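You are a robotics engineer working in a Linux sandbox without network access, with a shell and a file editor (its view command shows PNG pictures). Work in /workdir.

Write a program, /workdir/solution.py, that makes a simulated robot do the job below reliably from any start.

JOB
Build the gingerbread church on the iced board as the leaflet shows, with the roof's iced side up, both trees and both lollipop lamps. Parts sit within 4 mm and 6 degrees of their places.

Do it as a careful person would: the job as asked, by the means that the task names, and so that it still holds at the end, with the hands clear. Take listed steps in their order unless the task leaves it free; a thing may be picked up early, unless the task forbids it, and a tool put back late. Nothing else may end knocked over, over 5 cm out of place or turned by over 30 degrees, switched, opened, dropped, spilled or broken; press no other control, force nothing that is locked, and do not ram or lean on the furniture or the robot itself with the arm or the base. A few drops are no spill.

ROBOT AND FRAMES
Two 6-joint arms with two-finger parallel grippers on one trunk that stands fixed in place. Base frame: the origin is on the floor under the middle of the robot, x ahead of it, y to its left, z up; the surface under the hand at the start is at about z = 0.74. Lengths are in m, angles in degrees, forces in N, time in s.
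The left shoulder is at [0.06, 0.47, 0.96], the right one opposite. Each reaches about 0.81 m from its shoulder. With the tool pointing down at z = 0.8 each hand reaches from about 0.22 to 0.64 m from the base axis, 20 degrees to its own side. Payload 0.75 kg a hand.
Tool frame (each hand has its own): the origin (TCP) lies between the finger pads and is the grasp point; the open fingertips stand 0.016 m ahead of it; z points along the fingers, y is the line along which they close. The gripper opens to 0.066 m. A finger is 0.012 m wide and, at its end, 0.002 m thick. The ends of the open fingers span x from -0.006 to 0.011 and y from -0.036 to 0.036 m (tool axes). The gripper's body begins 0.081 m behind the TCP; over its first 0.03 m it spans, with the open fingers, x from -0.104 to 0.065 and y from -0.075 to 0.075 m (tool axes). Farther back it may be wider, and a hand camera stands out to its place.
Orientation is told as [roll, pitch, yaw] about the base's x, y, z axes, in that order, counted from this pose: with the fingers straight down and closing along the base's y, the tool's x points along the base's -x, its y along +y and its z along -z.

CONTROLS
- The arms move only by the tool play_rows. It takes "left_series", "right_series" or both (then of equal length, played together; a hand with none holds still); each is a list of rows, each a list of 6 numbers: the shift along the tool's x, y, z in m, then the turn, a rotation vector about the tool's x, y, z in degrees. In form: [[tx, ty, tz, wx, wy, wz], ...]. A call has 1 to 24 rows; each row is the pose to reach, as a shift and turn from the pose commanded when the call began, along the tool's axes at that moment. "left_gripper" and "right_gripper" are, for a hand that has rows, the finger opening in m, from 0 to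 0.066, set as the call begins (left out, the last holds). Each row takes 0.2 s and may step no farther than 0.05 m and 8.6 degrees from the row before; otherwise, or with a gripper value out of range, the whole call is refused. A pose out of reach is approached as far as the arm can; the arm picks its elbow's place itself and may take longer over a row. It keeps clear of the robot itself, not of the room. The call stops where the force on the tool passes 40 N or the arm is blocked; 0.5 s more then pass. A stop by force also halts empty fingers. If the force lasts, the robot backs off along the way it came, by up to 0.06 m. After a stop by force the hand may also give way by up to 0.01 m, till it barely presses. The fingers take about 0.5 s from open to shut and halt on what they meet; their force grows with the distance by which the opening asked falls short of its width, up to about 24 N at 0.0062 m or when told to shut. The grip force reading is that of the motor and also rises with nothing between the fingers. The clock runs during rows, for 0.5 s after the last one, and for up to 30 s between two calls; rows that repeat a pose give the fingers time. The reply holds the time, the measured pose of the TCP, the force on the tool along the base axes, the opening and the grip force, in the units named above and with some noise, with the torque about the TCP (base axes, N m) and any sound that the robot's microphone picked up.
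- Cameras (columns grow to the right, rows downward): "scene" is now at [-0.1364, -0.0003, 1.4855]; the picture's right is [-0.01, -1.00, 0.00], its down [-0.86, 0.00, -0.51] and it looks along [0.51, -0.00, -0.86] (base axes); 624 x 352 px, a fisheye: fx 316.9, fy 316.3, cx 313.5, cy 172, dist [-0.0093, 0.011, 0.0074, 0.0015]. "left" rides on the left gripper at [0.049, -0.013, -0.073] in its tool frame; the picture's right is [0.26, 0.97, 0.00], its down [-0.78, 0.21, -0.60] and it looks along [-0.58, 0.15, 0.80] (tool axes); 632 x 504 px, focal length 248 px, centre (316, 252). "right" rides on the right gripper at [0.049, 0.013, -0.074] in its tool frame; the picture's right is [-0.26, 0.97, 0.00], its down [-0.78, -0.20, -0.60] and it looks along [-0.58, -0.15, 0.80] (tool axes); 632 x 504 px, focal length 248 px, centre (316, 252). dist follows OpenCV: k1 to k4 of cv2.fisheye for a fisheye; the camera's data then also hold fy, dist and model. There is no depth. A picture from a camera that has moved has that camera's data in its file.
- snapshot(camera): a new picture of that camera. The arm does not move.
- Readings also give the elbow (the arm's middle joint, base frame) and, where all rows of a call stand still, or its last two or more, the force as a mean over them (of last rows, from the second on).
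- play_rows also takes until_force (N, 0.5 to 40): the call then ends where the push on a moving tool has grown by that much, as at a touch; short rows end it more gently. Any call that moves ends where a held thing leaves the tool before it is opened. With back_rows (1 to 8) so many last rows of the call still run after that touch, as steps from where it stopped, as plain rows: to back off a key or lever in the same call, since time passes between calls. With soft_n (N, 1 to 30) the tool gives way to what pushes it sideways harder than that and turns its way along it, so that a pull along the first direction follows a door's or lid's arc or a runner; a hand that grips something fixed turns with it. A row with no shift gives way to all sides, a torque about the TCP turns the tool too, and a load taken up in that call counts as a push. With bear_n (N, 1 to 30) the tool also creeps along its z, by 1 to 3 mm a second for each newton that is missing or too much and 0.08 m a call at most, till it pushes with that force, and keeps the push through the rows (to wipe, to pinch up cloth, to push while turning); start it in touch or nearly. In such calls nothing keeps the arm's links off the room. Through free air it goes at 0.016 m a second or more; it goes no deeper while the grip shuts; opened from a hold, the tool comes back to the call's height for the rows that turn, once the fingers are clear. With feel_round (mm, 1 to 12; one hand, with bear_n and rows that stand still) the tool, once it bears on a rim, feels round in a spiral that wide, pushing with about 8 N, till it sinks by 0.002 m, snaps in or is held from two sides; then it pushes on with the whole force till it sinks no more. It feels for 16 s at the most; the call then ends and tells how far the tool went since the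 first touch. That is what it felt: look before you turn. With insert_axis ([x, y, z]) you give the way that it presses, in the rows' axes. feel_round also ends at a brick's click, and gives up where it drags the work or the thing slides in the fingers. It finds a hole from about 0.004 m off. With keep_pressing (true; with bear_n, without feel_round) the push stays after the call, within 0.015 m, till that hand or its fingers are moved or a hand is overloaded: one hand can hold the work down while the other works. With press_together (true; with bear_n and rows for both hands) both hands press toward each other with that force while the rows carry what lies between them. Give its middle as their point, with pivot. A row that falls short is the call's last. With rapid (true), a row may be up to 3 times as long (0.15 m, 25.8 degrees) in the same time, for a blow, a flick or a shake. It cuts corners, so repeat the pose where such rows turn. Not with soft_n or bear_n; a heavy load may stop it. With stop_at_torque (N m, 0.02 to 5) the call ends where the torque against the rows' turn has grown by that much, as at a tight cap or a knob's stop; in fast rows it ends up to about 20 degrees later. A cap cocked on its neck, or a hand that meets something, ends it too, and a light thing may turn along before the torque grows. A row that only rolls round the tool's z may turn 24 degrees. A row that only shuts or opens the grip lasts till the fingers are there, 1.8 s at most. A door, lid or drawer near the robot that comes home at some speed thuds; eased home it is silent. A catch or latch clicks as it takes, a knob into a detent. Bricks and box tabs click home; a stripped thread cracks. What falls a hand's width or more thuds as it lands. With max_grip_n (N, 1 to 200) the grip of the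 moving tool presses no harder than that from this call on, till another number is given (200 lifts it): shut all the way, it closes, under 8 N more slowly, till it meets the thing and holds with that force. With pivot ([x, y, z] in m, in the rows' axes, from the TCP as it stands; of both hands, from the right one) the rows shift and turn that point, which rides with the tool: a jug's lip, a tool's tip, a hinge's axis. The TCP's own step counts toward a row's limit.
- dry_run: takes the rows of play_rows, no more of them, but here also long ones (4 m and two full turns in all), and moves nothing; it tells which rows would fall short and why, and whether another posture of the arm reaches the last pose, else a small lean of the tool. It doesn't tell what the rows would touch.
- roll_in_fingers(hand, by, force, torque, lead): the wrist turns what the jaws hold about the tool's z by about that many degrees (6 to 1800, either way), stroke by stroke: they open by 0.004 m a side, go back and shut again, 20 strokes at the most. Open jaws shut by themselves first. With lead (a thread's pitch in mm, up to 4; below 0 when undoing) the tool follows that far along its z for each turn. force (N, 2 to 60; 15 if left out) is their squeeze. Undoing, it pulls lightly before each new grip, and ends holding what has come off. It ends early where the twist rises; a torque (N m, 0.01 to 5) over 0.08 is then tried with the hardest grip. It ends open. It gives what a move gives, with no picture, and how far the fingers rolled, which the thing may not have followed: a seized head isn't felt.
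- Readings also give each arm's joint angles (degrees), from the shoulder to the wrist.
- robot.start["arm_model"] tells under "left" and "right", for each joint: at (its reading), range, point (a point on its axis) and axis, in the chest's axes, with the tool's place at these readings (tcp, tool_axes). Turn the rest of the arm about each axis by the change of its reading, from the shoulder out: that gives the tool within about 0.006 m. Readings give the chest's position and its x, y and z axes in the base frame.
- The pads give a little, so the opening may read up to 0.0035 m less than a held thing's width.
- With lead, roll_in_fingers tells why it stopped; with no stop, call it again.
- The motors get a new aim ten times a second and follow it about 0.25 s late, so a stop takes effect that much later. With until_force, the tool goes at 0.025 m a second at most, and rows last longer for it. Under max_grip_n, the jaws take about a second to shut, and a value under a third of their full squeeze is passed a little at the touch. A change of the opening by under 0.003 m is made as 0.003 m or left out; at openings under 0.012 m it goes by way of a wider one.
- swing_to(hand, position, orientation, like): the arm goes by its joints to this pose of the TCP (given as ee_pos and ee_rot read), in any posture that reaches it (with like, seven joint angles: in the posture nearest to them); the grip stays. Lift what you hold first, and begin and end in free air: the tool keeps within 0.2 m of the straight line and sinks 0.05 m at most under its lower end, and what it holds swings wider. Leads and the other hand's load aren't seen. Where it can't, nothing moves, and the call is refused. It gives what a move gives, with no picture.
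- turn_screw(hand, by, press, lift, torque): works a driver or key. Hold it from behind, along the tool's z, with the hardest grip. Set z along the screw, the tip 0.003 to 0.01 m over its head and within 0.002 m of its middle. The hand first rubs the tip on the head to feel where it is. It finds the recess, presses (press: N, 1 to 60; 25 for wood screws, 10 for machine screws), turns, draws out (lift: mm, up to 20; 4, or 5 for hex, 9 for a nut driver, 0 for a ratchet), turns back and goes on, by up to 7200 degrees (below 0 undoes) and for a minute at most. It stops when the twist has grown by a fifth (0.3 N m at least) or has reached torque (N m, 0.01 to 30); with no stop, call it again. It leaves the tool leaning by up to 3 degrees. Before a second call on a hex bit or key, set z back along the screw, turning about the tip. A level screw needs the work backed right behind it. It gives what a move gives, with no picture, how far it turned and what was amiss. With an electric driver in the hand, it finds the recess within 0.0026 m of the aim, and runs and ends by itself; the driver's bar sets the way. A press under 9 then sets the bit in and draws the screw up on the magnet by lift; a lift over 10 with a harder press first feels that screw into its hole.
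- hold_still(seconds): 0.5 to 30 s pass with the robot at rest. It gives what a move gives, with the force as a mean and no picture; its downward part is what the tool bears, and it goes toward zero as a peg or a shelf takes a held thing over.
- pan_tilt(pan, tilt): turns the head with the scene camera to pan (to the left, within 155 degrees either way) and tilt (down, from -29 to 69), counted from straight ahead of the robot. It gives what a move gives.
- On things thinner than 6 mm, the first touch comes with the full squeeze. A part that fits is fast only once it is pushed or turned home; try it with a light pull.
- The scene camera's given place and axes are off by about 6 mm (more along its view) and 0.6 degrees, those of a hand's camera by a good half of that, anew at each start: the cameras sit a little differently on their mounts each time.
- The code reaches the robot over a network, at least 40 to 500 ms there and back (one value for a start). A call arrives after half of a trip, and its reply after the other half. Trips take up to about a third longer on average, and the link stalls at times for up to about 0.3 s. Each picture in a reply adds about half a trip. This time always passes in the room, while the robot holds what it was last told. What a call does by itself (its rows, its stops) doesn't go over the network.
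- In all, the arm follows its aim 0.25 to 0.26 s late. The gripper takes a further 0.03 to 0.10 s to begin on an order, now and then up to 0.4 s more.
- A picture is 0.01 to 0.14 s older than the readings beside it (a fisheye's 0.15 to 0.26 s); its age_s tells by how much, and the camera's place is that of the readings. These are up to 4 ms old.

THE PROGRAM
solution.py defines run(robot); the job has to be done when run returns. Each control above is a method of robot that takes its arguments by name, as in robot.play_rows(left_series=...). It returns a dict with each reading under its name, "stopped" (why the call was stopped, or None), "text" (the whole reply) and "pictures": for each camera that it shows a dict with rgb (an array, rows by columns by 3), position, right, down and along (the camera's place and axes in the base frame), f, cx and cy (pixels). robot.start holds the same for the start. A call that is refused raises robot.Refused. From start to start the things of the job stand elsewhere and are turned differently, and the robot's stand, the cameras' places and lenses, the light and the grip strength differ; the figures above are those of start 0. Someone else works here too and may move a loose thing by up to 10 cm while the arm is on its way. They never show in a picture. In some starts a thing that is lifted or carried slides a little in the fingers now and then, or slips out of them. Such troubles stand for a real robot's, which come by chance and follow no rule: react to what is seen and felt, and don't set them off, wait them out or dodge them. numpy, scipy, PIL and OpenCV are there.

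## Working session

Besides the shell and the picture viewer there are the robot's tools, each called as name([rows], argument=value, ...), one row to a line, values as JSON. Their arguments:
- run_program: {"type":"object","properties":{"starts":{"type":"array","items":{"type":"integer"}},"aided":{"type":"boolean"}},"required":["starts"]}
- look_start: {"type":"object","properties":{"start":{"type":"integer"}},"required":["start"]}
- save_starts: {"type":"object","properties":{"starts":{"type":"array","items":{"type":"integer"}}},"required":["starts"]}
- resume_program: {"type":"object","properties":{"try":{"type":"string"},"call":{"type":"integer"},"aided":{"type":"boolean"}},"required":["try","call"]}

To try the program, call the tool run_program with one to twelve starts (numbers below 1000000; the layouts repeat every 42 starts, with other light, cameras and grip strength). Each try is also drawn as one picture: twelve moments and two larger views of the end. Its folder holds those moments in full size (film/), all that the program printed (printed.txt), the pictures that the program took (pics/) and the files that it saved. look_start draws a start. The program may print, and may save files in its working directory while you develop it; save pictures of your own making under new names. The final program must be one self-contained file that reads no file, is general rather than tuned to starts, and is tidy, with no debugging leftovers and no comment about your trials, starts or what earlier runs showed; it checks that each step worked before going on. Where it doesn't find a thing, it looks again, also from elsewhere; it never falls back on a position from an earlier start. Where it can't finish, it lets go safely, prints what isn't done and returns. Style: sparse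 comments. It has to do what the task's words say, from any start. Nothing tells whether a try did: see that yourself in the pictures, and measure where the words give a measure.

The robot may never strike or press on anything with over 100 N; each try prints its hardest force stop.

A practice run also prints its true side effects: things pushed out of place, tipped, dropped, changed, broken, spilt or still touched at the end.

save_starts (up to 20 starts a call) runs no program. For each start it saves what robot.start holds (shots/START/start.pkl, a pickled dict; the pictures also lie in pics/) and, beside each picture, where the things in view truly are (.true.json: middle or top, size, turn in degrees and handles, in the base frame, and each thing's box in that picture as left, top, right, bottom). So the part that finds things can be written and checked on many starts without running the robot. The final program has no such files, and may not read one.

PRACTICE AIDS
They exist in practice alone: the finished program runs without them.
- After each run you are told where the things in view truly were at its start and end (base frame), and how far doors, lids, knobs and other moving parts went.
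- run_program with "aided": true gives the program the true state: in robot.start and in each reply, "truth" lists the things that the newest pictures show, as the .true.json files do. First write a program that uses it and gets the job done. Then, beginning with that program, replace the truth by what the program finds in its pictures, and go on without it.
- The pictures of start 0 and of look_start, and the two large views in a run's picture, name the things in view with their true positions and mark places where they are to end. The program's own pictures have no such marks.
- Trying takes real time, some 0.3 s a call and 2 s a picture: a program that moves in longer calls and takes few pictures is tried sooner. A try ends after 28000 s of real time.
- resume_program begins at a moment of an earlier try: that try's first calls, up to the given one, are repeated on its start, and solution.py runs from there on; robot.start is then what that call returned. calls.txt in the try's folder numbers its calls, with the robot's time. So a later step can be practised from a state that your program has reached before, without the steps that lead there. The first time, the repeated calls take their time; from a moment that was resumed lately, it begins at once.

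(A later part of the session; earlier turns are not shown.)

```bash
cd /workdir && cat src/e_world.py src/h_sight.py
```

```text
# ---------------------------------------------------------------- the estimate of where everything is

def spread(degrees, mm):
    return np.r_[np.ones(3) * degrees * DEG, np.ones(3) * mm * MM]


def level(degrees, mm, tilt=0.05, height=0.1):
    """The spread of a thing that rests on a level top."""
    return spread((tilt, tilt, degrees), (mm, mm, height))


def sight_error(body, eye):
    """The covariance that one picture leaves at best: little across the line of sight, more along it."""
    ray, radius, A = body.middle - eye[:3, 3], body.shape.radius, adjoint(moved(EYE, body.middle))
    depth, along = 0.2 * MM * min(norm(ray) / radius, 6), np.outer(unit(ray), unit(ray))
    tilt = depth / max(radius, 50 * MM)
    return A @ (block_diag(tilt ** 2 * (np.eye(3) - along), depth ** 2 * along) + np.diag(spread(0.08, 0.12) ** 2)) @ A.T


class Body:
    """Something with a pose relative to its parent, and six places in the world's covariance."""

    def __init__(self, world, kind, parent, local, sigma, shape=None):
        self.kind, self.parent, self.local, self.shape = kind, parent, local, shape or SHAPES.get(kind)
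        self.slot = slice(6 * len(world.bodies), 6 * len(world.bodies) + 6)
        self.known, self.fit, self.seen, self.strikes = True, 0.0, 0, 0
        world.bodies.append(self)
        world.P = np.pad(world.P, (0, 6))
        world.loosen(self, sigma)

    @property
    def pose(self):
        return self.parent.pose @ self.local if self.parent else self.local

    @property
    def middle(self):
        return apply(self.pose, self.shape.middle)

    def twists(self):
        return adjoint(self.pose)

    def nudged(self, local, step):
        return local @ expm(step)


class Joints(Body):
    """The tool pose as read, corrected by an offset per joint (kept in `local`)."""

    def __init__(self, world, side):
        super().__init__(world, 'joints', None, np.zeros(6), np.repeat([0.9, 3.5], 3) * DEG)
        self.side, self.q = side, np.zeros(6)

    @property
    def pose(self):
        return forward(self.side, self.q + self.local)

    def twists(self):
        return joint_twists(self.side, self.q + self.local)

    def nudged(self, local, step):
        return local + step


class World:
    """A Kalman filter over all poses, updated by fitting the shapes' edges to pictures."""

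    FAIR, GOOD = 0.35, 0.5

    def __init__(self):
        self.bodies, self.hands, self.P = [], [], np.zeros((0, 0))

    def loosen(self, body, sigma, frame=None):
        """Adds a spread, given in the body's own axes or in those of the pose `frame`."""
        A = np.diag(sigma) if frame is None else adjoint(inv(body.pose) @ frame) * sigma
        self.P[body.slot, body.slot] += A @ A.T

    def save(self):
        return self.P.copy(), [(b.parent, b.local, b.known) for b in self.bodies]

    def load(self, saved):
        self.P = saved[0].copy()
        for b, state in zip(self.bodies, saved[1]):
            b.parent, b.local, b.known = state

    def attach(self, body, parent, T, sigma, frame=None):
        """Forgets what was known of the body and puts it at the pose T."""
        body.parent, body.local, body.known = parent, inv(parent.pose) @ T if parent else T, True
        self.P[body.slot], self.P[:, body.slot] = 0, 0
        self.loosen(body, sigma, frame)

    def detach(self, body):
        """Lets the body stand by itself, keeping what ties its error to that of the others."""
        F = np.eye(len(self.P))
        F[body.slot] = adjoint(inv(body.pose)) @ self.jacobian(body)
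        body.parent, body.local, self.P = None, body.pose, F @ self.P @ F.T

    def fade(self, body, keep, sigma):
        body.local = expm(keep * logm(body.local))
        self.P[body.slot] *= keep
        self.P[:, body.slot] *= keep
        self.loosen(body, sigma * np.sqrt(1 - keep ** 2))

    def jacobian(self, body):
        J = np.zeros((6, len(self.P)))
        while body:
            J[:, body.slot], body = body.twists(), body.parent
        return J

    def covariance(self, body, seen_from):
        """Of the body's pose relative to another body, in its own axes."""
        J = adjoint(inv(body.pose)) @ (self.jacobian(body) - self.jacobian(seen_from))
        return J @ self.P @ J.T

    def placed(self, without=()):
        return [(b.shape, b.pose) for b in self.bodies if b.shape and b.known and b not in without]

    def scenery(self, eye):
        robot = [(s, T) for hand in self.hands for s, T in hand.placed() if s is not PALM_SHAPE or apart(T, eye)[0] > 120]
        return Scenery(self.placed() + robot, eye[:3, 3])

    def outlines(self, picture, camera, bodies, span):
        eye = camera.pose
        scenery = self.scenery(eye)
        found = {b: Outline(b.shape, b.pose, picture, eye, scenery) for b in bodies}
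        found = {b: o for b, o in found.items() if len(o.hue) >= 10}
        for o in found.values() if span else ():
            o.search(picture, span)
        return found

    def doubt(self, body, camera, outline):
        """How far, in pixels, the outline may lie from where it is expected."""
        J = outline.jacobian @ (self.jacobian(body) - self.jacobian(camera))
        return np.percentile(np.sqrt(np.abs(dot(J @ self.P, J))), 90)

    def absorb(self, picture, camera, bodies):
        """Updates by the sure bodies first, then by the others, leaving out those that don't fit."""
        for b in self.bodies:
            b.fit, b.seen = 0.0, 0
        waiting = [b for b in bodies if b.known]
        while found := self.outlines(picture, camera, waiting, 0):
            sure, saved = [b for b, o in found.items() if self.doubt(b, camera, o) < 3.5], self.save()
            group, least = (sure, self.FAIR) if sure else (list(found), self.GOOD - 0.05)
            guess = None if sure else self.coarse_step(picture, camera, group)
            while group:
                self.update(picture, camera, group, guess=guess)
                if all(b.fit > least for b in group):
                    break
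                self.load(saved)
                group = [b for b in group if b.fit > least]
            waiting = [b for b in found if b not in (sure or group or found)]

    def agreement(self):
        """How well the last picture fitted as a whole."""
        return sum(b.fit * b.seen for b in self.bodies) / (sum(b.seen for b in self.bodies) + 10)

    def overlap(self, body, T, others):
        """How deep, in mm, the body at the pose T would be in the others."""
        pairs = [pair for b in others for pair in ((b, body, inv(b.pose) @ T), (body, b, inv(T) @ b.pose))]
        return -min((a.shape.clearance(b.shape.skin, at, 1) for a, b, at in pairs), default=0)

    def refit(self, picture, camera, body, sigma, frame):
        """Looks farther afield for a body that doesn't fit; keeps the result only if it is possible and clearly better."""
        saved, before = self.save(), (body.fit, body.seen)
        others = [b for b in self.bodies if body.parent and body.parent in (b, b.parent) and b is not body and b.shape and b.known]
        limit = 1.6 + max(self.overlap(body, body.pose, others) - 1, 0)
        for scale in (0.4, 1, 2):
            self.loosen(body, scale * sigma, frame)
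            self.update(picture, camera, [body], guess=self.coarse_step(picture, camera, [body]))
            better = body.fit > max(self.GOOD, before[0] + 0.12) and body.seen > 0.5 * before[1]
            if better and self.overlap(body, body.pose, others) < limit:
                return
            self.load(saved)
        body.fit, body.seen = before

    def update(self, picture, camera, bodies, spans=(7, 3), guess=None):
        """Fits the bodies' edges; `guess` is a first step for the whole state. Returns the outlines used."""
        before = [b.local for b in self.bodies]
        step, P, found = np.zeros(len(self.P)) if guess is None else guess, self.P, {}
        for span in spans:
            self.restore(before, step)
            found = self.outlines(picture, camera, bodies, span)
            if not found:
                break
            G = np.concatenate([self.jacobian(b) - self.jacobian(camera) for b in found])
            prior, start = G @ self.P @ G.T, (G @ step).reshape(-1, 6)
            blocks = [slice(6 * k, 6 * k + 6) for k in range(len(found))]
            widths = []
            for (b, o), k in zip(found.items(), blocks):
                prior[k, k] += sight_error(b, camera.pose)
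                widths.append(np.clip(1.5 * np.sqrt(dot(o.jacobian @ prior[k, k], o.jacobian)), 0.9, span / 2))
            twist = start
            for relax in (1, 1, 0.7, 0.5, 0.35, 0.2, 0) if span > 3 else (1, 0.5, 0, 0):
                H, g = np.zeros_like(prior), np.zeros(len(prior))
                for (b, o), k, width, t, t0 in zip(found.items(), blocks, widths, twist, start):
                    sigma = 0.9 + relax * (width - 0.9)
                    target, o.weight = o.match(o.jacobian @ (t - t0), sigma)
                    weighted = o.jacobian.T * (o.weight * o.trust / sigma ** 2)
                    H[k, k], g[k] = weighted @ o.jacobian, weighted @ (target + o.jacobian @ t0)
                gain = np.linalg.solve(np.eye(len(g)) + H @ prior, np.c_[g, H])
                twist = (prior @ gain[:, 0]).reshape(-1, 6)
            PG = self.P @ G.T
            step, P = PG @ gain[:, 0], self.P - PG @ gain[:, 1:] @ PG.T
        self.restore(before, step)
        self.P = (P + P.T) / 2
        for b in bodies:
            b.fit, b.seen = (found[b].quality(), len(found[b].hue)) if b in found else (0.0, 0)
        return found

    def restore(self, locals_, step):
        for b, local in zip(self.bodies, locals_):
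            b.local = b.nudged(local, step[b.slot])

    def coarse_step(self, picture, camera, bodies):
        """Draws states from the spread and homes in on those in which the outlines have their hues inside only."""
        found, rng = self.outlines(picture, camera, bodies, 0), np.random.default_rng(0)
        samples = [(b, o, k) for b, o in found.items() for k in np.nonzero(o.behind != o.hue)[0]]
        if len(samples) < 10:
            return None
        samples = [samples[k] for k in rng.choice(len(samples), 260, p=share([len(o.hue) ** -0.5 for _, o, _ in samples]))]
        X, normal, hue = (np.array([getattr(o, name)[k] for _, o, k in samples]) for name in ('X', 'normal', 'hue'))
        values, vectors = np.linalg.eigh(self.P)
        root = vectors * np.sqrt(np.maximum(values, 0))
        twists = {b: ((self.jacobian(b) - self.jacobian(camera)) @ root).T for b in found}
        moves = np.concatenate([np.cross(twists[b][:, :3], o.X[k]) + twists[b][:, 3:] for b, o, k in samples], axis=1)
        modes = np.linalg.eigh(moves @ moves.T)[1][:, -min(6 * len(found), 9):].T
        moves, best = (modes @ moves).astype(np.float32), np.zeros((1, len(modes)))
        wide = int(np.clip(max(self.doubt(b, camera, o) for b, o in found.items()) / 5, 2.5, 6))
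        for scale, blur, count in ((1.2, wide + 0.5, 700 * wide), (0.4, wide + 0.5, 400 * wide), (0.25, 2.5, 800),
                                   (0.15, 1.5, 600), (0.08, 1.5, 400), (0.05, 1, 300)):
            z = np.r_[best, best[rng.integers(len(best), size=count)] + scale * rng.standard_normal((count, len(modes)))]
            pixels, out = picture.pixels(camera.pose, X + (z @ moves).reshape(len(z), -1, 3)), (1 + 0.6 * blur) * normal
            score = picture.hue_at(pixels - out, hue, blur) - picture.hue_at(pixels + out, hue, blur)
            best = z[np.argsort(0.002 * dot(z, z) - score.mean(1))[:12]]
        return root @ (best[0] @ modes)


# ---------------------------------------------------------------- finding things

RACKS = {
    'left tray': [(kind, shift(x, y)) for kind, x, ys in (('nave wall', 0, (0, 66)), ('gable', 0, (134, 200)),
                                                          ('roof panel', -170, (134, 200))) for y in ys]
                 + [('candy cane', shift(-170, 66, 13) @ turn('y', 90))],
    'right tray': [(tier + kind, shift(x, -y)) for kind, x in ((' tower wall', 0), (' tree half', -115))
                   for tier, y in zip(('lower', 'lower', 'upper', 'upper'), RACK_PITCH)]
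                  + [('cross', shift(-230, -185, 12) @ turn('z', 90))],
}
LOOSE = ('cap', 'spire', 'lollipop', 'lollipop')
RESTS = {'cap': [EYE], 'spire': [EYE, turn('y', 99)], 'lollipop': [turn('y', 83), EYE],
         'candy cane': [turn('y', 90)]}
PLATE_RESTS = [turn('x', 90), turn('x', -90), EYE]
TELLTALE = {'spire': WAFFLE, 'lollipop': YELLOW, 'cross': YELLOW, 'candy cane': RED, 'lower tree half': GREEN,
            'upper tree half': GREEN}


def template(items):
    return (np.concatenate([apply(T, SHAPES[kind].core[:24]) for kind, T in items]),
            np.concatenate([SHAPES[kind].core_hue[:24] for kind, _ in items]))


def board_template():
    icing = np.stack(np.meshgrid(np.linspace(-124, 124, 13), np.linspace(-92, 92, 10), [0]), -1).reshape(-1, 3) * MM
    beads = SHAPES['board'].balls[1::2, :3]
    icing = icing[norm(icing[:, None] - beads).min(1) > 13 * MM]
    return np.r_[icing, beads], np.r_[np.full(len(icing), BLUE), np.full(len(beads), WHITE)]


class Sight(Routes):
    """Takes pictures, picks viewpoints and searches for things."""

    def __init__(self, robot):
        super().__init__(robot)
        world = self.world
        self.neck = Body(world, 'neck', None, EYE, spread(0, 0))
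        self.head = Body(world, 'camera', self.neck, EYE, spread(0.6, (5, 5, 9)))
        self.board, *self.trays = (Body(world, kind, None, EYE, spread(0, 0)) for kind in ('board', *RACKS))
        self.parts = [Body(world, kind, tray, T, spread((0.5, 0.2, 5 if kind == 'cross' else 0.4), (0.7, 0.3, 0.3)))
                      for tray in self.trays for kind, T in RACKS[tray.kind]]
        self.parts += [Body(world, kind, None, EYE, spread(0, 0)) for kind in LOOSE]
        self.things = [self.board, *self.trays, *self.parts]
        for b in self.things:
            b.known = False
        self.gains, self.roughly_known = {}, set()
        self.lens = {side: Picture(robot.start['pictures'][side], np.ones(3)) for side in SIDES}

    def picture(self, name, camera):
        data = self.robot.snapshot(camera=name)['pictures'][name]
        if name == 'scene':
            self.neck.local = read_camera(data)
        else:
            hand = self.hands[SIDES.index(name)]
            hand.read(read_camera(data) @ inv(hand.mount))
        if name not in self.gains:
            self.gains[name] = Picture(data, np.ones(3)).balance(camera.pose)
        return Picture(data, self.gains[name])

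    def look(self, hand, suspects=()):
        """Takes a picture and fits what is near; the suspects may have slid or been pushed."""
        picture, eye = self.picture(hand.side, hand.camera), hand.camera.pose[:3, 3]
        near = [b for b in self.things if norm(b.middle - eye) < 380 * MM and not {b, b.parent} & self.roughly_known]
        saved = self.world.save()
        self.world.absorb(picture, hand.camera, [b for b in self.things if b in suspects or b in near])
        if not self.surveyed and self.world.agreement() < World.GOOD - 0.05:
            self.world.load(saved)
            return None
        for body in suspects:
            if body.seen > 25 and body.fit < World.GOOD:
                if body.parent in [h.tool for h in self.hands]:
                    self.world.refit(picture, hand.camera, body, spread((1.5, 7, 1.5), (4, 0.5, 4)), body.parent.pose)
                else:
                    sigma = spread(3, 4) if body in self.parts else level(3, 8)
                    self.world.refit(picture, hand.camera, body, sigma, moved(EYE, body.middle))
        for body in self.things:
            if body.seen > 40:
                body.strikes = 0 if body.fit > World.GOOD else body.strikes + (body.fit < World.FAIR)
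        return picture

    def find_big(self, picture, body):
        """Searches the head camera's picture for the board or a tray with what stands in its racks."""
        standing = [(b.kind, b.local) for b in self.parts if b.parent is body]
        if body is self.board:
            points = [np.concatenate(column) for column in zip(board_template(), *[template([item]) for item in standing])]
            T, spans = shift(450, 50, 750), (250, 400, 180)
        else:
            points, T, spans = template(standing), shift(500, 300 if body is self.trays[0] else -100, 748), (220, 330, 36)
        for steps, blur in (((12, 12, 9), 3), ((4, 4, 3), 1.5), ((1.5, 1.5, 1), 1)):
            score, T = picture.sweep(self.head.pose, *points, T, spans, steps, blur)
            spans = 1.5 * np.array(steps)
        if body is self.board:
            score, T = max((picture.sweep(self.head.pose, *points, T @ turn('z', a), (8, 8, 3), (2, 2, 1), 1) for a in (0, 180)),
                           key=lambda found: found[0])
        if score < 0.25:
            return False
        self.world.attach(body, None, T, level(2.5, 14))
        self.roughly_known.add(body)  # A glimpse of its corner would be matched wrongly.
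        for b in self.parts:
            b.known |= b.parent is body
        return True

    def hunt(self, body, picture, camera):
        """Tries resting poses at each unexplained patch of the body's colour. Returns whether one fitted."""
        world, shape, eye = self.world, body.shape, camera.pose
        hue, body.known = TELLTALE.get(body.kind, BROWN), False
        count, labels, stats, _ = cv2.connectedComponentsWithStats((picture.hue_map(hue, 1) > 0.6).astype(np.uint8))
        scenery, guesses = world.scenery(eye), []
        for k in 1 + np.argsort(-stats[1:, 4])[:30]:
            if stats[k, 4] < 12:
                break
            rays = picture.rays(eye, self.rng.permutation(np.argwhere(labels == k)[:, ::-1])[:300])
            rays = rays[np.isin(scenery.hue[scenery.cast(rays)[1]], (ANY, WOOD, BLUE, WHITE))]
            if len(rays) < max(10, min(stats[k, 4], 300) / 4) or rays[:, 2].mean() > -0.2:
                continue
            for rest in RESTS.get(body.kind, PLATE_RESTS):
                anchor = apply(rest, shape.core[shape.core_hue == hue].mean(0))
                height = TABLE + 5 * MM + anchor[2] - apply(rest, shape.corners)[:, 2].min()
                spot = eye[:3, 3] + rays.mean(0) * (height - eye[2, 3]) / rays[:, 2].mean()
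                if 0.15 < spot[0] < 0.75 and abs(spot[1]) < 0.85 and norm(spot - eye[:3, 3]) < 0.45:
                    points, step = apply(rest, shape.core) - anchor, 1 + shape.radius / MM / 20
                    score, T = picture.sweep(eye, points, shape.core_hue, moved(EYE, spot), (4 * step, 4 * step, 180), (step, step, 4), 1)
                    guesses.append((score, T @ moved(rest, -anchor)))
        saved, best = world.save(), (0, None, 0)
        others = [b for b in self.parts if b.known]
        for score, T in sorted(guesses, key=lambda guess: -guess[0])[:4]:
            if score < 0.45:
                break
            for sigma in (spread((4, 4, 12), 4), spread((2, 2, 5), 2.5)):
                world.attach(body, camera, T, sigma, moved(EYE, apply(T, shape.middle)))
                world.update(picture, camera, [body], guess=world.coarse_step(picture, camera, [body]))
                T = body.pose
            evidence, core = (body.fit - 0.5) * body.seen, apply(T, shape.core)
            if body.fit > 0.58 and evidence > max(best[0], 8) and picture.shows(picture.pixels(eye, core)).all():
                if all(np.mean(b.shape.distance(apply(inv(b.pose), core)) < MM) < 0.1 for b in others):
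                    best = evidence, world.save(), body.fit
            world.load(saved)
        if best[1]:
            body.fit = best[2]
            world.load(best[1])
            world.detach(body)
            world.loosen(body, spread(3, 3), moved(EYE, body.middle))
        return body.known

    def viewpoints(self, hand, focus, distances, count, extra=(), elevations=(8, 70), room=15):
        """Free postures whose camera has the focus before or between the open fingers."""
        azimuth, elevation, roll, aim, distance = self.rng.uniform(*zip((0, 360), elevations, (0, 360), (4, 32), distances), (3000, 5)).T
        sight = Rotation.from_euler('ZYZ', np.c_[azimuth, 90 + elevation, roll], degrees=True)
        poses = np.tile(EYE, (len(aim), 1, 1))
        poses[:, :3, :3] = (sight * Rotation.from_rotvec(np.outer(aim, [0, DEG, 0]))).as_matrix()
        poses[:, :3, 3] = focus - sight.apply(np.outer(distance, [0, 0, MM])) - poses[:, :3, :3] @ hand.camera.local[:3, 3]
        qs, margins = hand.solve(poses)
        obstacles = self.obstacles(arms=[self.other(hand)], extra=extra)
        free = (q for q in qs[margins > 5][:400] if obstacles.clearance(hand.skin(q, Hand.WIDE), reach=room + 1) > room)
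        return list(itertools.islice(free, count))

    def best_views(self, hand, bodies, error, candidates):
        """Sorts postures by the variance that a picture of the bodies would leave in `error` (rows over the state)."""
        world, present, ranked = self.world, hand.joints.q, []
        G = np.concatenate([world.jacobian(b) for b in bodies])
        prior, cross = G @ world.P @ G.T, error @ world.P @ G.T
        for q in candidates:
            hand.joints.q = q - hand.joints.local
            found = world.outlines(self.lens[hand.side], hand.camera, bodies, 0)
            wobble = np.tile(adjoint(hand.camera.pose) * spread(0.15, 0.6), (len(bodies), 1))
            H = np.zeros_like(prior)
            for b, o in found.items():
                k = slice(6 * bodies.index(b), 6 * bodies.index(b) + 6)
                H[k, k] = (o.jacobian.T * o.trust * np.where(o.faint, 0.1, 0.7)) @ o.jacobian
            noise = wobble @ wobble.T + block_diag(*[sight_error(b, hand.camera.pose) for b in bodies])
            gain = np.linalg.solve(np.eye(len(H)) + H @ (prior + noise), H)
            left = np.trace(error @ world.P @ error.T - cross @ gain @ cross.T)
            ranked.append(np.sqrt(max(left, 0)) * (1 + 0.05 * norm(hand.joints.q - present)))
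        hand.joints.q = present
        return [candidates[k] for k in np.argsort(ranked)]

    def watch(self, hand, focus, bodies, error, distances=(140, 270), suspects=(), **limits):
        """Takes a picture from the most telling viewpoint that the arm can get to."""
        self.roughly_known -= set(bodies)
        for q in self.best_views(hand, bodies, error, self.viewpoints(hand, focus, distances, 24, **limits))[:4]:
            if self.travel(hand, q, Hand.WIDE):
                return self.look(hand, suspects)
        return None

    def error_rows(self, body, others, frame, levers):
        """Rows over the state: the body's error against the others, in mm, at a frame with these levers for turns."""
        J = self.world.jacobian(body) - np.mean([self.world.jacobian(b) for b in others], axis=0)
        return np.r_[levers, np.ones(3) / MM][:, None] * (adjoint(inv(frame)) @ J)

    def uncertainty(self, error):
        return np.sqrt(np.trace(error @ self.world.P @ error.T))
```

```bash
cd /workdir && cat dbg.py; cat mk.py; cat te.py; cat ed.py; cat sm.py; nproc; free -g
```

```text
import pickle, time, traceback, base64, zlib, sys
LOG = open('log.txt', 'w')
STOP_AFTER, STATE, SKIP = 99, None, ()
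#OPTIONS
np.set_printoptions(suppress=True, linewidth=220, precision=2)


class Tap:
    def __init__(s, robot):
        s.robot, s.start, s.Refused, s.n, s.truth, s.clock, s.t0 = robot, robot.start, robot.Refused, 0, [], 0, time.time()

    def __getattr__(s, name):
        def call(**k):
            s.n += 1
            r = getattr(s.robot, name)(**k)
            s.truth, s.clock = r.get('truth', s.truth) if name == 'snapshot' else s.truth, r.get('clock', s.clock)
            if r['stopped'] or 'sound' in r or 'out of reach' in r['text']:
                say('!!', name, r['stopped'], r.get('sound'), [l for l in r['text'].split('\n') if not l.startswith(('left_', 'right_', 'chest', 'head', 'clock', 'left joints', 'right joints'))], r['left_ee_pos'], r['right_ee_pos'])
            return r
        return call


def say(*a):
    print('%4d %5.0f %4.0f' % (TAP.n, TAP.clock, time.time() - TAP.t0), *a, file=LOG, flush=True)


def six(T):
    d = logm(T)
    return '[%5.1f %5.1f %5.1f mm %5.1f %5.1f %5.1f deg]' % (*d[3:] / MM, *d[:3] / DEG)


def traced(name, show):
    inner = getattr(Builder, name)

    def outer(s, *a, **k):
        t = time.time()
        try:
            r = inner(s, *a, **k)
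        except Failed as e:
            say('FAILED in', name, e)
            raise
        text = show(s, r, *a, **k)
        if text:
            say(name, text, '(%.1fs)' % (time.time() - t) if time.time() - t > 4 else '')
        return r
    setattr(Builder, name, outer)


def show_look(s, picture, hand, *a, **k):
    if picture is None:
        return 'REJECTED %.2f' % s.world.agreement()
    seen = [b for b in s.things if b.seen]
    found = s.world.outlines(picture, hand.camera, seen, 3)
    im = cv2.resize(np.clip(picture.rgb, 0, 255).astype(np.uint8), None, fx=2, fy=2, interpolation=cv2.INTER_CUBIC)
    for o in found.values():
        for p, w in zip(o.pixels, o.match(np.zeros(len(o.hue)), 0.9)[1]):
            cv2.circle(im, tuple(((p * 2 + .5) * 16).round().astype(int)), 14, (0, 255, 255) if w > .4 else (255, 0, 255), -1, cv2.LINE_AA, 4)
    cv2.imwrite('v%04d.jpg' % TAP.n, im[::-1, ::-1, ::-1], [cv2.IMWRITE_JPEG_QUALITY, 80])
    short = lambda b: ''.join(w[:2] for w in b.kind.split()) + str(s.things.index(b))
    return hand.side[0] + ' ' + ' '.join('%s:%.0f/%d' % (short(b), 100 * b.fit, b.seen) for b in seen)


def true_error(s, b):
    d = [(np.array(t['centre']) - b.middle, t.get('tilt'), t['yaw']) for t in TAP.truth if t['name'].split()[-1] == b.kind.split()[-1]]
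    d = min(d, key=lambda x: norm(x[0])) if d else None
    return '%s tilt %s yaw %s' % ((d[0] / MM).round(1), d[1], d[2]) if d and norm(d[0]) < 0.05 else '-'


def checkpoint(s):
    W, ix = s.world, lambda b: None if b is None else s.world.bodies.index(b)
    state = dict(n=TAP.n, P=W.P, bodies=[(ix(b.parent), b.local, b.known) for b in W.bodies], parts=[ix(g.part) for g in ALL_GOALS],
                 hands=[({k: v for k, v in vars(h).items() if isinstance(v, (np.ndarray, int, float))}, ix(h.held), h.joints.q) for h in s.hands],
                 own={k: v for k, v in vars(s).items() if k in ('gains', 'leaflet_anchor', 'surveyed')},
                 start={**{k: v for k, v in TAP.start.items() if '_ee_' in k}, 'pictures': {c: {**p, 'rgb': p['rgb'].shape} if not isinstance(p['rgb'], tuple) else p for c, p in TAP.start['pictures'].items()}})
    for p in state['start']['pictures'].values():
        p['rgb'] = p['rgb'] if isinstance(p['rgb'], tuple) else p['rgb'].shape
    pickle.dump(state, open('state%04d.pkl' % TAP.n, 'wb'))
    say('checkpoint', TAP.n)


def restore(s, state):
    W = s.world
    W.P, TAP.n = state['P'], state['n']
    for b, (parent, local, known) in zip(W.bodies, state['bodies']):
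        b.parent, b.local, b.known = None if parent is None else W.bodies[parent], local, known
    for g, k in zip(ALL_GOALS, state['parts']):
        g.part = None if k is None else W.bodies[k]
    for h, (values, held, q) in zip(s.hands, state['hands']):
        vars(h).update({k: v for k, v in values.items() if np.shape(v) == np.shape(getattr(h, k))})
        h.held, h.joints.q = None if held is None else W.bodies[held], q
    vars(s).update(state['own'])


def part_off(s, hand):
    goal, release = s.now
    B, got = s.board.pose, hand.held.pose @ inv(release)
    want = B @ goal.target((got - B @ goal.target())[2, 3] / MM)
    return six(pose(B[:3, :3].T @ got[:3, :3] @ want[:3, :3].T @ B[:3, :3], B[:3, :3].T @ (got - want)[:3, 3]))


def show_line(s, ok, hand, T, *a, **k):
    e = pose((hand.tool.pose @ inv(T))[:3, :3], (hand.tool.pose - T)[:3, 3])
    extra = 'part ' + part_off(s, hand) if hand.held and getattr(s, 'now', None) else ''
    return '%s off %s f %s %s' % (hand.side[0], six(e), np.array(s.reply[hand.side + '_ft_force']), extra)


inner_seat, inner_install = Builder.seat, Builder.install


def seat(s, goal, hand, release, **k):
    s.now = goal, release
    try:
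        return inner_seat(s, goal, hand, release, **k)
    finally:
        s.now = None


def install(s, goal):
    k = ALL_GOALS.index(goal)
    checkpoint(s)
    if k >= STOP_AFTER:
        raise SystemExit
    say('=====', k, goal.kind)
    inner_install(s, goal)
    if goal.part:
        say('placed', k, goal.kind, six(inv(goal.at) @ goal.part.local), 'true-est', true_error(s, goal.part))


Builder.seat, Builder.install = seat, install
traced('look', show_look)
traced('line', show_line)
def show_sink(s, r, hand, mm):
    goal, release = s.now
    return 'part %s step %.1f f %s' % (part_off(s, hand), mm, np.array(s.reply[hand.side + '_ft_force']))


traced('sink', show_sink)
traced('peck', lambda s, r, goal, hand, place, top, bottom: '%s %s %s' % (goal.kind, top, 'through' if r else 'CAUGHT'))
traced('grip', lambda s, r, hand, opening, *a, **k: '%s %s -> %.1f %.1f N' % (hand.side[0], opening, hand.opening, hand.force))
traced('hunt', lambda s, r, b, *a, **k: '%s %s %.2f %s %s' % (b.kind, b.middle.round(3) * 1000, b.fit, b.pose[:3, 2], true_error(s, b)) if r else '')
traced('plan', lambda s, r, part, goal: '' if not isinstance(part, Body) else 'NONE' if not r[0] else ' > '.join('%s %s dir %s' % (h.side[0], (G[:3, 3] / MM).round(0), G[:3, 2]) for h, G, w, at in r[0]) + ' release ' + six(r[1]) + ' cost %.1f' % r[2])
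traced('take', lambda s, r, hand, part, G, w: '%s %s' % (part.kind, six(inv(G) @ inv(part.local))))
traced('survey', lambda s, r: ' '.join('\n   %s %s %s' % (h.side, h.joints.local / DEG, six(inv(h.mount) @ h.camera.local)) for h in s.hands) + ' '.join('\n   %s %s %s' % (b.kind, b.known, b.middle.round(4) * 1000) for b in [s.board] + s.parts[-4:]))
traced('confirm', lambda s, r, b, *a, **k: '%s %s true-est %s' % (b.kind, r, true_error(s, b)))
traced('straighten', lambda s, r, g: '%s %s' % (g.kind, g.part and six(inv(g.at) @ g.part.local)))
traced('anchor', lambda s, r, h, q: '%s adrift %s off %s' % (h.side, h.adrift, (h.joints.q - q) / DEG))
traced('calibrate', lambda s, r, *a: str(r))
traced('put_aside', lambda s, r, *a, **k: str(r))
traced('watch', lambda s, r, *a, **k: '' if r else 'NOVIEW')
traced('inspect', lambda s, r: 'done')
traced('seat', lambda s, r, *a, **k: '')
traced('lose', lambda s, r, b: b.kind)
traced('search', lambda s, r, b: b.kind)
traced('measure_held', lambda s, r, hand, *a, **k: '%s in hand %s true-est %s' % (hand.held.kind, six(inv(hand.held.local)), true_error(s, hand.held)))
traced('carry', lambda s, r, *a: '')
traced('close_on', lambda s, r, *a: '')
traced('uncertainty', lambda s, r, e: '%.2f' % r)
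traced('draw_board_near', lambda s, r: '%s %.1f' % (s.board.pose[:3, 3] * 1000, heading(s.board.pose)))


inner_follow, MOVES = Motion.follow, []


def follow(s, hand, path, *a, **k):
    q0 = hand.joints.q.copy()
    inner_follow(s, hand, path, *a, **k)
    if sys._getframe(1).f_code.co_name == 'peck':
        say('line', show_line(s, 0, hand, forward(hand.side, path[-1])))
    MOVES.append((TAP.n, hand.side, q0, np.array(path) - hand.joints.local, hand.command.copy(), hand.joints.q.copy(), hand.held and hand.held.kind))


Motion.follow = follow


def run(robot):
    global TAP, ALL_GOALS
    TAP = Tap(robot)
    state = STATE and pickle.loads(zlib.decompress(base64.b64decode(STATE)))
    if state:
        TAP.start = {**state['start'], 'pictures': {c: {**p, 'rgb': np.zeros(p['rgb'], np.uint8)} for c, p in state['start']['pictures'].items()}}
    builder = Builder(TAP)
    ALL_GOALS = list(builder.goals)
    builder.goals = [g for k, g in enumerate(ALL_GOALS) if k not in SKIP]
    try:
        if state:
            restore(builder, state)
            builder.survey = builder.draw_board_near = lambda: None
        try:
            builder.build()
        except Failed as e:
            print('Giving up:', e)
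        builder.finish()
        for k, g in enumerate(ALL_GOALS):
            if g.part:
                say('final', k, g.kind, six(inv(g.at) @ g.part.local), 'miss %.2f' % g.miss())
        if TAP.truth:
            for name in ('scene', 'left', 'right'):
                TAP.snapshot(camera=name)
                say('truth', name, TAP.truth)
    except SystemExit:
        pass
    except Exception:
        say(traceback.format_exc())
        print(traceback.format_exc()[-600:])
    pickle.dump(MOVES, open('moves.pkl', 'wb'))
    say('end', [h.joints.local / DEG for h in builder.hands])
    print('calls', TAP.n, 'real %.0f s' % (time.time() - TAP.t0), 'cpu %.0f' % time.process_time())
"""mk.py [stop=N] [state=runs/X/stateNNNN.pkl] [skip=1,2] [extra=file]: builds solution.py with the debug layer."""
import glob,sys,base64,zlib
o=dict(a.split('=') for a in sys.argv[1:]);t=''
if 'stop' in o: t+='STOP_AFTER = %s\n'%o['stop']
if 'skip' in o: t+='SKIP = (%s,)\n'%o['skip']
if 'state' in o: t+='STATE = %r\n'%base64.b64encode(zlib.compress(open(o['state'],'rb').read())).decode()
src=''.join(open(f).read() for f in sorted(glob.glob('/workdir/src/*.py')))+'\n\n'+open('/workdir/dbg.py').read().replace('#OPTIONS\n',t)
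if 'extra' in o: src+='\n\n'+open(o['extra']).read()
open('/workdir/solution.py','w').write(src);compile(src,'solution.py','exec')
"""True end offsets in the board frame, fitted from the truth lines of the logs."""
import re,glob,numpy as np,ast,sys
np.set_printoptions(suppress=True,precision=1,linewidth=220)
NOM={'gable':[(-8.9,31.3),(101.1,31.3)],'nave wall':[(46.1,71.3),(46.1,-8.7)],'tower wall':[(-53.9,31.3),(-93.9,31.3),(-73.9,51.3),(-73.9,11.3)],
     'tree half':[(21.1,-66.7),(99.1,-66.7)],'board':[(1.1,1.3)],'cap':[(-73.9,31.3)],'stick':[(46.1,31.3)],'lollipop':[(-108.9,-66.7),(-50.9,-66.7)],'panel':[(46.1,60.9),(46.1,1.7)],
     'cone':[(-73.9,31.3)],'spire':[(-73.9,31.3)],'cross':[(-73.9,31.3)]}
for f in sorted(sum((glob.glob('runs/%s_start*/log.txt'%r) for r in sys.argv[1:]),[])):
    t=open(f).read()
    items={}
    for m in re.findall(r'truth \w+ (\[.*\])',t):
        for d in ast.literal_eval(m): items[(d['name'],tuple(d['centre']))]=d
    est={int(k):np.array([float(x) for x in a.split()]) for k,a,b in re.findall(r'final (\d+) .*?\[(.*?) mm (.*?) deg\]',t)}
    b=[d for d in items.values() if 'board' in d['name']]
    if not b or len(est)<14: continue
    b=b[0]; c=np.array(b['centre'][:2])*1000; a=np.radians(b['yaw'])
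    for it in range(3):
        R=np.array([[np.cos(a),-np.sin(a)],[np.sin(a),np.cos(a)]]); rows=[]
        for d in items.values():
            key=next((k for k in NOM if d['name'].endswith(k)),None)
            if not key: print('?',d['name']); continue
            p=(np.array(d['centre'][:2])*1000-c)@R; n=min(NOM[key],key=lambda n:np.hypot(*(p-n)))
            rows.append((key,np.array(n),p-n,d))
        use=[(n,e,w) for k,n,e,d in rows for w in [{'board':2,'gable':1,'tree half':.7}.get(k,0)] if w and np.hypot(*e)<5]
        A=np.array([np.array(r)*w for n,e,w in use for r in ([1,0,-n[1]],[0,1,n[0]])]+[[0,0,100]]); y=np.array([x*w for n,e,w in use for x in e]+[100*(np.radians(b['yaw'])-a)])
        s=np.linalg.lstsq(A,y,rcond=None)[0]; c=c+R@s[:2]; a+=s[2]
    tw=[e for k,n,e,d in rows if k=='tower wall' and n[0]==-73.9]
    worst=max(rows,key=lambda r:np.hypot(*r[2]))
    print(f[5:-8],'upper walls true',np.mean(tw,0) if tw else '-','est',(est[6]+est[7])[:2]/2,'| cap true',[e for k,n,e,d in rows if k=='cap'],'est',est[10][:2],'spire',est[12][:2],'cross',est[13][:2],
          '| worst',worst[0],worst[2],'| lamps',[d['tilt'] for k,n,e,d in rows if k=='lollipop'],[ (k,e,d['tilt']) for k,n,e,d in rows if k in('cone','spire','cross')])
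    print('      stick',[e for k,n,e,d in rows if k=='stick'],'est u %.1f v %.1f'%(est[11][2],est[11][1]),'| panels',[e for k,n,e,d in sorted(rows,key=lambda r:-r[1][1]) if k=='panel'],'est u %.1f %.1f'%(-est[8][0],est[9][0]))
"""Small editing helper: with Ed('j') as e: e.rep(a,b); e.cut(a,b,new)"""
import glob
class Ed:
    def __init__(s,k): s.f=k if '.' in k else glob.glob('/workdir/src/%s_*.py'%k)[0]; s.s=open(s.f).read()
    def __enter__(s): return s
    def __exit__(s,t,*a):
        if t is None: open(s.f,'w').write(s.s)
    def rep(s,a,b):
        assert s.s.count(a)==1,(s.s.count(a),a); s.s=s.s.replace(a,b)
    def cut(s,a,b,new):
        i=s.s.index(a); j=s.s.index(b,i) if b else len(s.s); s.s=s.s[:i]+new+s.s[j:]
"""sm.py RUN : one summary per start."""
import sys,glob,re
for d in sorted(glob.glob('runs/%s*'%sys.argv[1])):
    L=open(d+'/log.txt').read().split('\n');out=[];last=None
    for l in L:
        m=re.match(r'\s*(\d+)\s+\d+\s+\d+ (.*)',l)
        if not m: continue
        n,t=m.groups()
        if t.startswith('====='): out.append('%s@%s'%(t.split()[1],n))
        elif t.startswith('FAILED'):
            msg=t.split(' ',3)[3]
            if (n,msg)!=last: out.append('\n     [%s %s: %s]'%(n,t.split()[2],msg[:90]))
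            last=(n,msg)
        elif t.startswith('straighten'): out.append('<str %s %s>'%(n,t.split('[')[0][11:].strip()))
        elif t.startswith('lose'): out.append('<%s %s>'%(n,t.strip()))
        elif t.startswith('!!'): out.append('\n     {%s %s}'%(n,t[3:130]))
        elif t.startswith('Traceback'): out.append('TRACEBACK')
        elif t.startswith('final') and float(t.split('miss')[1])>.6: out.append('\n     '+re.sub(' +',' ',t))
    print(d[5:],L[-2].split()[:3],' '.join(out))
2
               total        used        free      shared  buff/cache   available
Mem:               3           0           3           0           0           3
Swap:              0           0           0
```

```bash
cd /workdir && cat src/d_kin.py; cat rp.py; cat fake2.py; ls runs | tail -30; cat stat1.py
```

```text
# ---------------------------------------------------------------- arm kinematics

SHOULDER = {'left': np.array([0.06, 0.47, 0.96]), 'right': np.array([0.06, -0.47, 0.96])}
READING_SIGN = {'left': np.array([-1, 1, 1, -1, 1, -1]), 'right': np.ones(6)}
LOWEST, HIGHEST = np.array([-150, -95, 20, -168, 12, -168]) * DEG, np.array([150, 66, 172, 168, 121, 168]) * DEG
UPPER_ARM, BEND, FOREARM, WRIST = np.hypot(0.05955, 0.3), np.arctan2(0.05955, 0.3), 0.3, 0.1997
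DOWN = np.diag([-1.0, 1, -1, 1])


def links(side, q):
    """The frame of each joint; the last one is the tool."""
    a = q / DEG
    waist = moved(turn('z', a[0]), SHOULDER[side])
    shoulder = waist @ turn('y', a[1])
    elbow = shoulder @ shift(59.55, 0, 300) @ turn('y', a[2])
    roll = elbow @ shift(z=FOREARM / MM) @ turn('z', a[3])
    wrist = roll @ turn('y', a[4])
    return waist, shoulder, elbow, roll, wrist, wrist @ turn('z', a[5]) @ shift(z=WRIST / MM)


def forward(side, q):
    return links(side, q)[-1]


def joint_twists(side, q):
    return np.array([adjoint(T)[:, k] for T, k in zip(links(side, q), (2, 1, 1, 2, 1, 2))]).T


def weight_torques(side, q):
    """What the weights of upper arm, forearm and hand put on each joint, in kg m."""
    frames, twists = links(side, q), joint_twists(side, q)
    masses = (1, 0.8, (0.03, 0, 0.2)), (2, 0.8, (0, 0, 0.17)), (5, 1, (-0.015, 0, -0.11))
    return sum(mass * (np.arange(6) <= k) * (np.cross(twists[:3].T, apply(frames[k], np.array(at)))[:, 2] + twists[5])
               for k, mass, at in masses)


def joint_margin(q):
    """In degrees, to the nearest limit; the wrist also has to keep off the waist's axis."""
    radius = UPPER_ARM * np.sin(q[..., 1] + BEND) + FOREARM * np.sin(q[..., 1] + q[..., 2])
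    return np.minimum(np.minimum(q - LOWEST, HIGHEST - q).min(-1) / DEG, (radius / MM - 90) / 4)


def inverse(side, T):
    """Joint angles for tool poses (any leading shape), and their margin."""
    w = T[..., :3, 3] - WRIST * T[..., :3, 2] - SHOULDER[side]
    waist = np.arctan2(w[..., 1], w[..., 0])
    cosine = (dot(w, w) - UPPER_ARM ** 2 - FOREARM ** 2) / (2 * UPPER_ARM * FOREARM)
    fold = np.arccos(np.clip(cosine, -1, 1))
    slope = np.arctan2(norm(w[..., :2]), w[..., 2]) - np.arctan2(FOREARM * np.sin(fold), UPPER_ARM + FOREARM * np.cos(fold))
    c, s, cp, sp = np.cos(waist), np.sin(waist), np.cos(slope + fold), np.sin(slope + fold)
    M = np.stack([c * cp, s * cp, -sp, -s, c, 0 * c, c * sp, s * sp, cp], -1).reshape(c.shape + (3, 3)) @ T[..., :3, :3]
    q = np.stack([waist, slope - BEND, fold + BEND, np.arctan2(M[..., 1, 2], M[..., 0, 2]),
                  np.arccos(np.clip(M[..., 2, 2], -1, 1)), np.arctan2(M[..., 2, 1], -M[..., 2, 0])], -1)
    return q, joint_margin(q) - 100 * np.maximum(cosine - 1, 0)


def read_tool(reply, side):
    roll, pitch, yaw = reply[side + '_ee_rot']
    return moved(turn('z', yaw) @ turn('y', pitch) @ turn('x', roll) @ DOWN, reply[side + '_ee_pos'])


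def read_camera(data):
    u, _, v = np.linalg.svd(np.array([data['right'], data['down'], data['along']]).T)
    return pose(u @ v, data['position'])
"""Offline access to a run's pictures with the world of a checkpoint."""
from dev import *
import json
class Still:
    class Refused(Exception): pass
def builder(run,n):
    st=pickle.load(open(f'runs/{run}/state{n:04d}.pkl','rb'));R=Still()
    R.start={**st['start'],'pictures':{c:{**p,'rgb':np.zeros(p['rgb'],np.uint8)} for c,p in st['start']['pictures'].items()}}
    B=Builder(R);W=B.world;W.P=st['P'].copy()
    for b,(parent,local,known) in zip(W.bodies,st['bodies']): b.parent,b.local,b.known=None if parent is None else W.bodies[parent],local,known
    for g,k in zip(B.goals,st['parts']): g.part=None if k is None else W.bodies[k]
    for h,(values,held,q) in zip(B.hands,st['hands']):
        vars(h).update({k:v for k,v in values.items() if np.shape(v)==np.shape(getattr(h,k))});h.held,h.joints.q=None if held is None else W.bodies[held],q
    vars(B).update(st['own']);B.run=run
    calls=[l.split() for l in open(f'runs/{run}/calls.txt')];ids=[int(c[0]) for c in calls if 'snapshot' in c[-1]]
    B.files=dict(zip(ids,[f for f in sorted(glob.glob(f'runs/{run}/pics/*.json'),key=lambda f:int(os.path.basename(f).split('_')[0])) if '/000_' not in f and 'true' not in f]))
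    B.moves=pickle.load(open(f'runs/{run}/moves.pkl','rb'))
    return B
def shot(B,n):
    f=B.files[n];d=json.load(open(f));d['rgb']=load(f[:-4]+'png');side=f[:-5].split('_')[-1];hand=B.hands[SIDES.index(side)]
    for m in B.moves:
        if m[0]<=n: B.hands[SIDES.index(m[1])].joints.q=m[5]
    B.robot.snapshot=lambda camera:{'pictures':{camera:d}}
    return hand
"""fake.py from a real run's first checkpoint. Usage: fake2.py FIRST_GOAL RUN_startS ... (goals before FIRST are teleported)"""
from fake import *
def dry(run,first=0):
    f=sorted(glob.glob(f'runs/{run}/state*.pkl'))[0];st=pickle.load(open(f,'rb'))
    B=Dry(int(run.split('start')[1])%42);W=B.world
    for h in B.hands: B.anchor(h,B.home(h))
    for b,(parent,local,known) in zip(W.bodies,st['bodies']):
        if b in B.things: b.parent,b.local,b.known=None if parent is None else W.bodies[parent],local,known
    B.leaflet_anchor=st['own']['leaflet_anchor'];B.surveyed=True
    for p in B.parts[-4:]:
        if p.known and p.kind=='lollipop' and abs(p.pose[2,2])<.5:
            O=Obstacles([(B.trays[0].shape,B.trays[0].pose),(TABLE_TOP,EYE)]);T=p.pose
            for _ in range(2):
                a,b=[apply(T,np.array([0,0,z*MM])) for z in (2,58)];ends=[]
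                for c,r in ((a,2.05),(b,8.9)):
                    on=B.trays[0].shape.distance(apply(inv(B.trays[0].pose),np.r_[c[:2],B.trays[0].pose[2,3]-2*MM][None]))[0]<0
                    ends.append(np.r_[c[:2],(B.trays[0].pose[2,3] if on else TABLE)+r*MM])
                z=unit(ends[1]-ends[0]);x=unit(np.cross([0,0,1],z));T=pose(np.c_[x,np.cross(z,x),z],ends[0]-2*MM*z)
            while O.clearance(p.shape.skin,T,3)<-.3+O.clearance(p.shape.skin,shift(z=0)@T,3)*0-p.shape.skin[:,3].max()/MM: T=shift(z=.5)@T
            p.local=T
    for g in B.goals[:first]:
        p=next(p for p in B.parts if p.kind==g.kind and p.parent is not B.board);W.attach(p,B.board,B.board.pose@g.at,spread(.1,.1));g.part=p;p.known=True
    return B
if __name__=='__main__':
    first=int(sys.argv[1])
    for run in sys.argv[2:]:
        t=time.time();B=dry(run,first)
        info=' '.join('%s'%(apply(inv(B.trays[0].pose),p.middle)*1000).round() if p.known else 'UNKNOWN '+p.kind for p in B.parts[-4:] if p.kind=='lollipop' or not p.known)
        try:
            for g in B.goals[first:]: B.tidy_up();B.install(g)
        except Failed as e: B.notes.append('FAILED '+str(e))
        print(run,B.n,info,' '.join(B.notes),'%.0fs'%(time.time()-t),flush=True)
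059_start47
060_start45
060_start47
060_start52
060_start56
060_start60
060_start70
060_start80
060_start81
061_start52
061_start56
061_start60
061_start70
061_start80
061_start81
061_start89
061_start95
062_start103
062_start104
062_start111
062_start116
062_start121
062_start84
062_start85
062_start86
062_start90
062_start91
062_start92
062_start96
063_start0
from dev import *
import re
rows=[]
for f in sorted(glob.glob('runs/05[5-9]*/log.txt')+glob.glob('runs/06*/log.txt')):
    try: M=pickle.load(open(f[:-7]+'moves.pkl','rb'))
    except Exception: continue
    Q={m[0]:m for m in M};cur=None
    for l in open(f):
        w=l.split()
        if len(w)<4 or not w[0].isdigit(): continue
        n=int(w[0])
        if w[3]=='=====':
            cur=dict(run=f[5:-8],k=int(w[4]),e=[],c=0,s=[],q=None,fail=0);rows.append(cur)
        elif cur is None: continue
        elif w[3]=='line' and 'part' in l and n in Q and l.rstrip().endswith('deg]') and not l.endswith(' \n'):
            v=[float(x) for x in re.findall(r'-?\d+\.\d',l.split('off')[1])[:6]]
            cur['e'].append(v);cur['q']=Q[n][5];cur['side']=Q[n][1]
        elif w[3]=='sink':
            cur['s'].append([float(x) for x in re.findall(r'-?\d+\.\d',l.split('part')[1])[:6]])
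        elif w[3]=='peck' and 'CAUGHT' in l and float(w[-3] if w[-1][0]=='(' else w[-2])>10: cur['c']+=1
        elif w[3]=='placed': cur=None
pickle.dump(rows,open('tmp/stat1.pkl','wb'))
R=[r for r in rows if r['q'] is not None and r['s']]
for r in R:
    T=forward(r['side'],r['q']);r['reach']=norm(T[:2,3]-SHOULDER[r['side']][:2])*1000;r['load']=weight_torques(r['side'],r['q'])[1]
print(len(R))
for lo,hi in ((0,400),(400,450),(450,500),(500,540),(540,570),(570,600),(600,630),(630,800)):
    S=[r for r in R if lo<=r['reach']<hi]
    if not S: continue
    e=np.concatenate([r['e'] for r in S]);s=np.concatenate([r['s'] for r in S]);N=[r for r in S if r['k'] in(2,3)];U=[r for r in S if r['k'] in(6,7)]
    print(lo,hi,len(S),'lineup rms xy %.2f z %.2f'%(np.sqrt((e[:,:2]**2).sum(1).mean()),np.sqrt((e[:,2]**2).mean())),'sink xy %.2f'%np.sqrt((s[:,:2]**2).sum(1).mean()),'nave',sorted(r['c'] for r in N),'upper',sorted(r['c'] for r in U))
for r in R:
    if r['k'] in (2,3) and r['c']>=2: print(r['run'],r['k'],r['side'],r['c'],(r['q']/DEG).round(0),'%.0f'%r['reach'])
for lo,hi in ((0,500),(500,570),(570,800)):
    a=[];b=[]
    for r in R:
        if lo<=r['reach']<hi:
            e=np.array(r['e'])[:,:3];a+=list(e[:-1]);b+=list(e[1:])
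    a,b=np.array(a),np.array(b)
    print(lo,hi,len(a),'coef',(a*b).sum(0)/(a*a).sum(0),'rms',np.sqrt((b*b).mean(0)),'mean',b.mean(0))
print('elbow')
for lo,hi in ((0,35),(35,45),(45,55),(55,65),(65,80),(80,100),(100,180)):
    S=[r for r in R if lo<=r['q'][2]/DEG<hi]
    if not S: continue
    e=np.concatenate([r['e'] for r in S]);s=np.concatenate([r['s'] for r in S])
    print(lo,hi,len(S),'lineup rms xy %.2f z %.2f'%(np.sqrt((e[:,:2]**2).sum(1).mean()),np.sqrt((e[:,2]**2).mean())),'sink xy %.2f'%np.sqrt((s[:,:2]**2).sum(1).mean()),'reach %.0f'%np.mean([r['reach'] for r in S]),np.bincount([r['k'] for r in S],minlength=20))
print('load')
for lo,hi in ((0,.6),(.6,.7),(.7,.8),(.8,.9),(.9,1),(1,1.1),(1.1,2)):
    S=[r for r in R if lo<=abs(r['load'])<hi]
    if not S: continue
    e=np.concatenate([r['e'] for r in S]);s=np.concatenate([r['s'] for r in S])
    print(lo,hi,len(S),'lineup rms xy %.2f z %.2f'%(np.sqrt((e[:,:2]**2).sum(1).mean()),np.sqrt((e[:,2]**2).mean())),'sink xy %.2f'%np.sqrt((s[:,:2]**2).sum(1).mean()),'reach %.0f'%np.mean([r['reach'] for r in S]))
```

```bash
cd /workdir && cp -r src bak/src_062 && python3 sm.py 062_start85 | cut -c1-400; python3 sm.py 062_start96 | cut -c1-400; grep -h "grip [lr] 0 " runs/06[012]*/log.txt | awk '{print $8,$9}' | sort -k2 -n | head -20
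```

```text
062_start85 ['1423', '3479', '3799'] 0@47 1@81 2@116 3@162 4@208 5@258 6@311 7@367 8@425 9@456 10@487 11@521 12@548 13@588 14@644 15@681 16@722 17@779 18@827 <841 lose lollipop> <868 lose lollipop> 19@918 <str 997 lollipop> 
     [1032 measure_held: things do not look as expected around the held cross] 
     [1033 seat: things do not look as expected around the held cross] 13@1042 <str 1118 spire> 
     [1140 close_on: the fingers missed the spire] 
     [1160 close_on: the fingers missed the spire] <str 1197 lollipop> <str 1227 lollipop> 13@1229 <1268 lose cross> 13@1268 
     [1345 search: the cross was not found] 13@1347 
     [1419 search: the cross was not found] 
     final 12 spire [ -4.1 0.3 -10.4 mm 0.1 1.6 4.3 deg] miss 2.71
062_start96 ['1230', '3262', '3601'] <48 lose lollipop> 0@76 1@111 2@147 3@210 4@255 5@290 6@344 7@401 8@461 9@492 10@521 11@551 12@577 13@616 <674 lose cross> 13@674 14@723 15@761 16@798 17@841 18@893 <908 lose lollipop> <935 lose lollipop> <str 1015 lollipop> <str 1046 lollipop> <str 1080 lollipop> <1089 lose lollipop> 18@1089 <1105 lose lollipop> 
     [1144 carry: no way to carry the lollipop] 18@1146 
     [1150 carry: no way to carry the lollipop] 18@1151 19@1190 
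     [1194 carry: no way to carry the lollipop] 19@1195 
     [1199 carry: no way to carry the lollipop] 19@1201 
     [1205 carry: no way to carry the lollipop] 19@1206 
     [1210 carry: no way to carry the lollipop] 19@1211 
     [1216 carry: no way to carry the lollipop] 19@1217 
     [1221 carry: no way to carry the lollipop] 19@1222 
     [1226 carry: no way to carry the lollipop] 
     final 7 upper tower wall [ 0.1 2.8 -0.4 mm 0.2 -0.0 0.4 deg] miss 0.64
0.6 0.0
15.7 1.4
15.1 1.5
16.9 1.5
16.2 1.6
16.4 1.6
15.5 1.7
15.5 1.7
15.1 1.9
15.3 1.9
17.0 1.9
15.1 2.0
15.3 2.0
15.3 2.0
15.6 2.0
14.8 2.1
15.0 2.1
15.1 2.1
17.1 2.1
17.2 2.1
```

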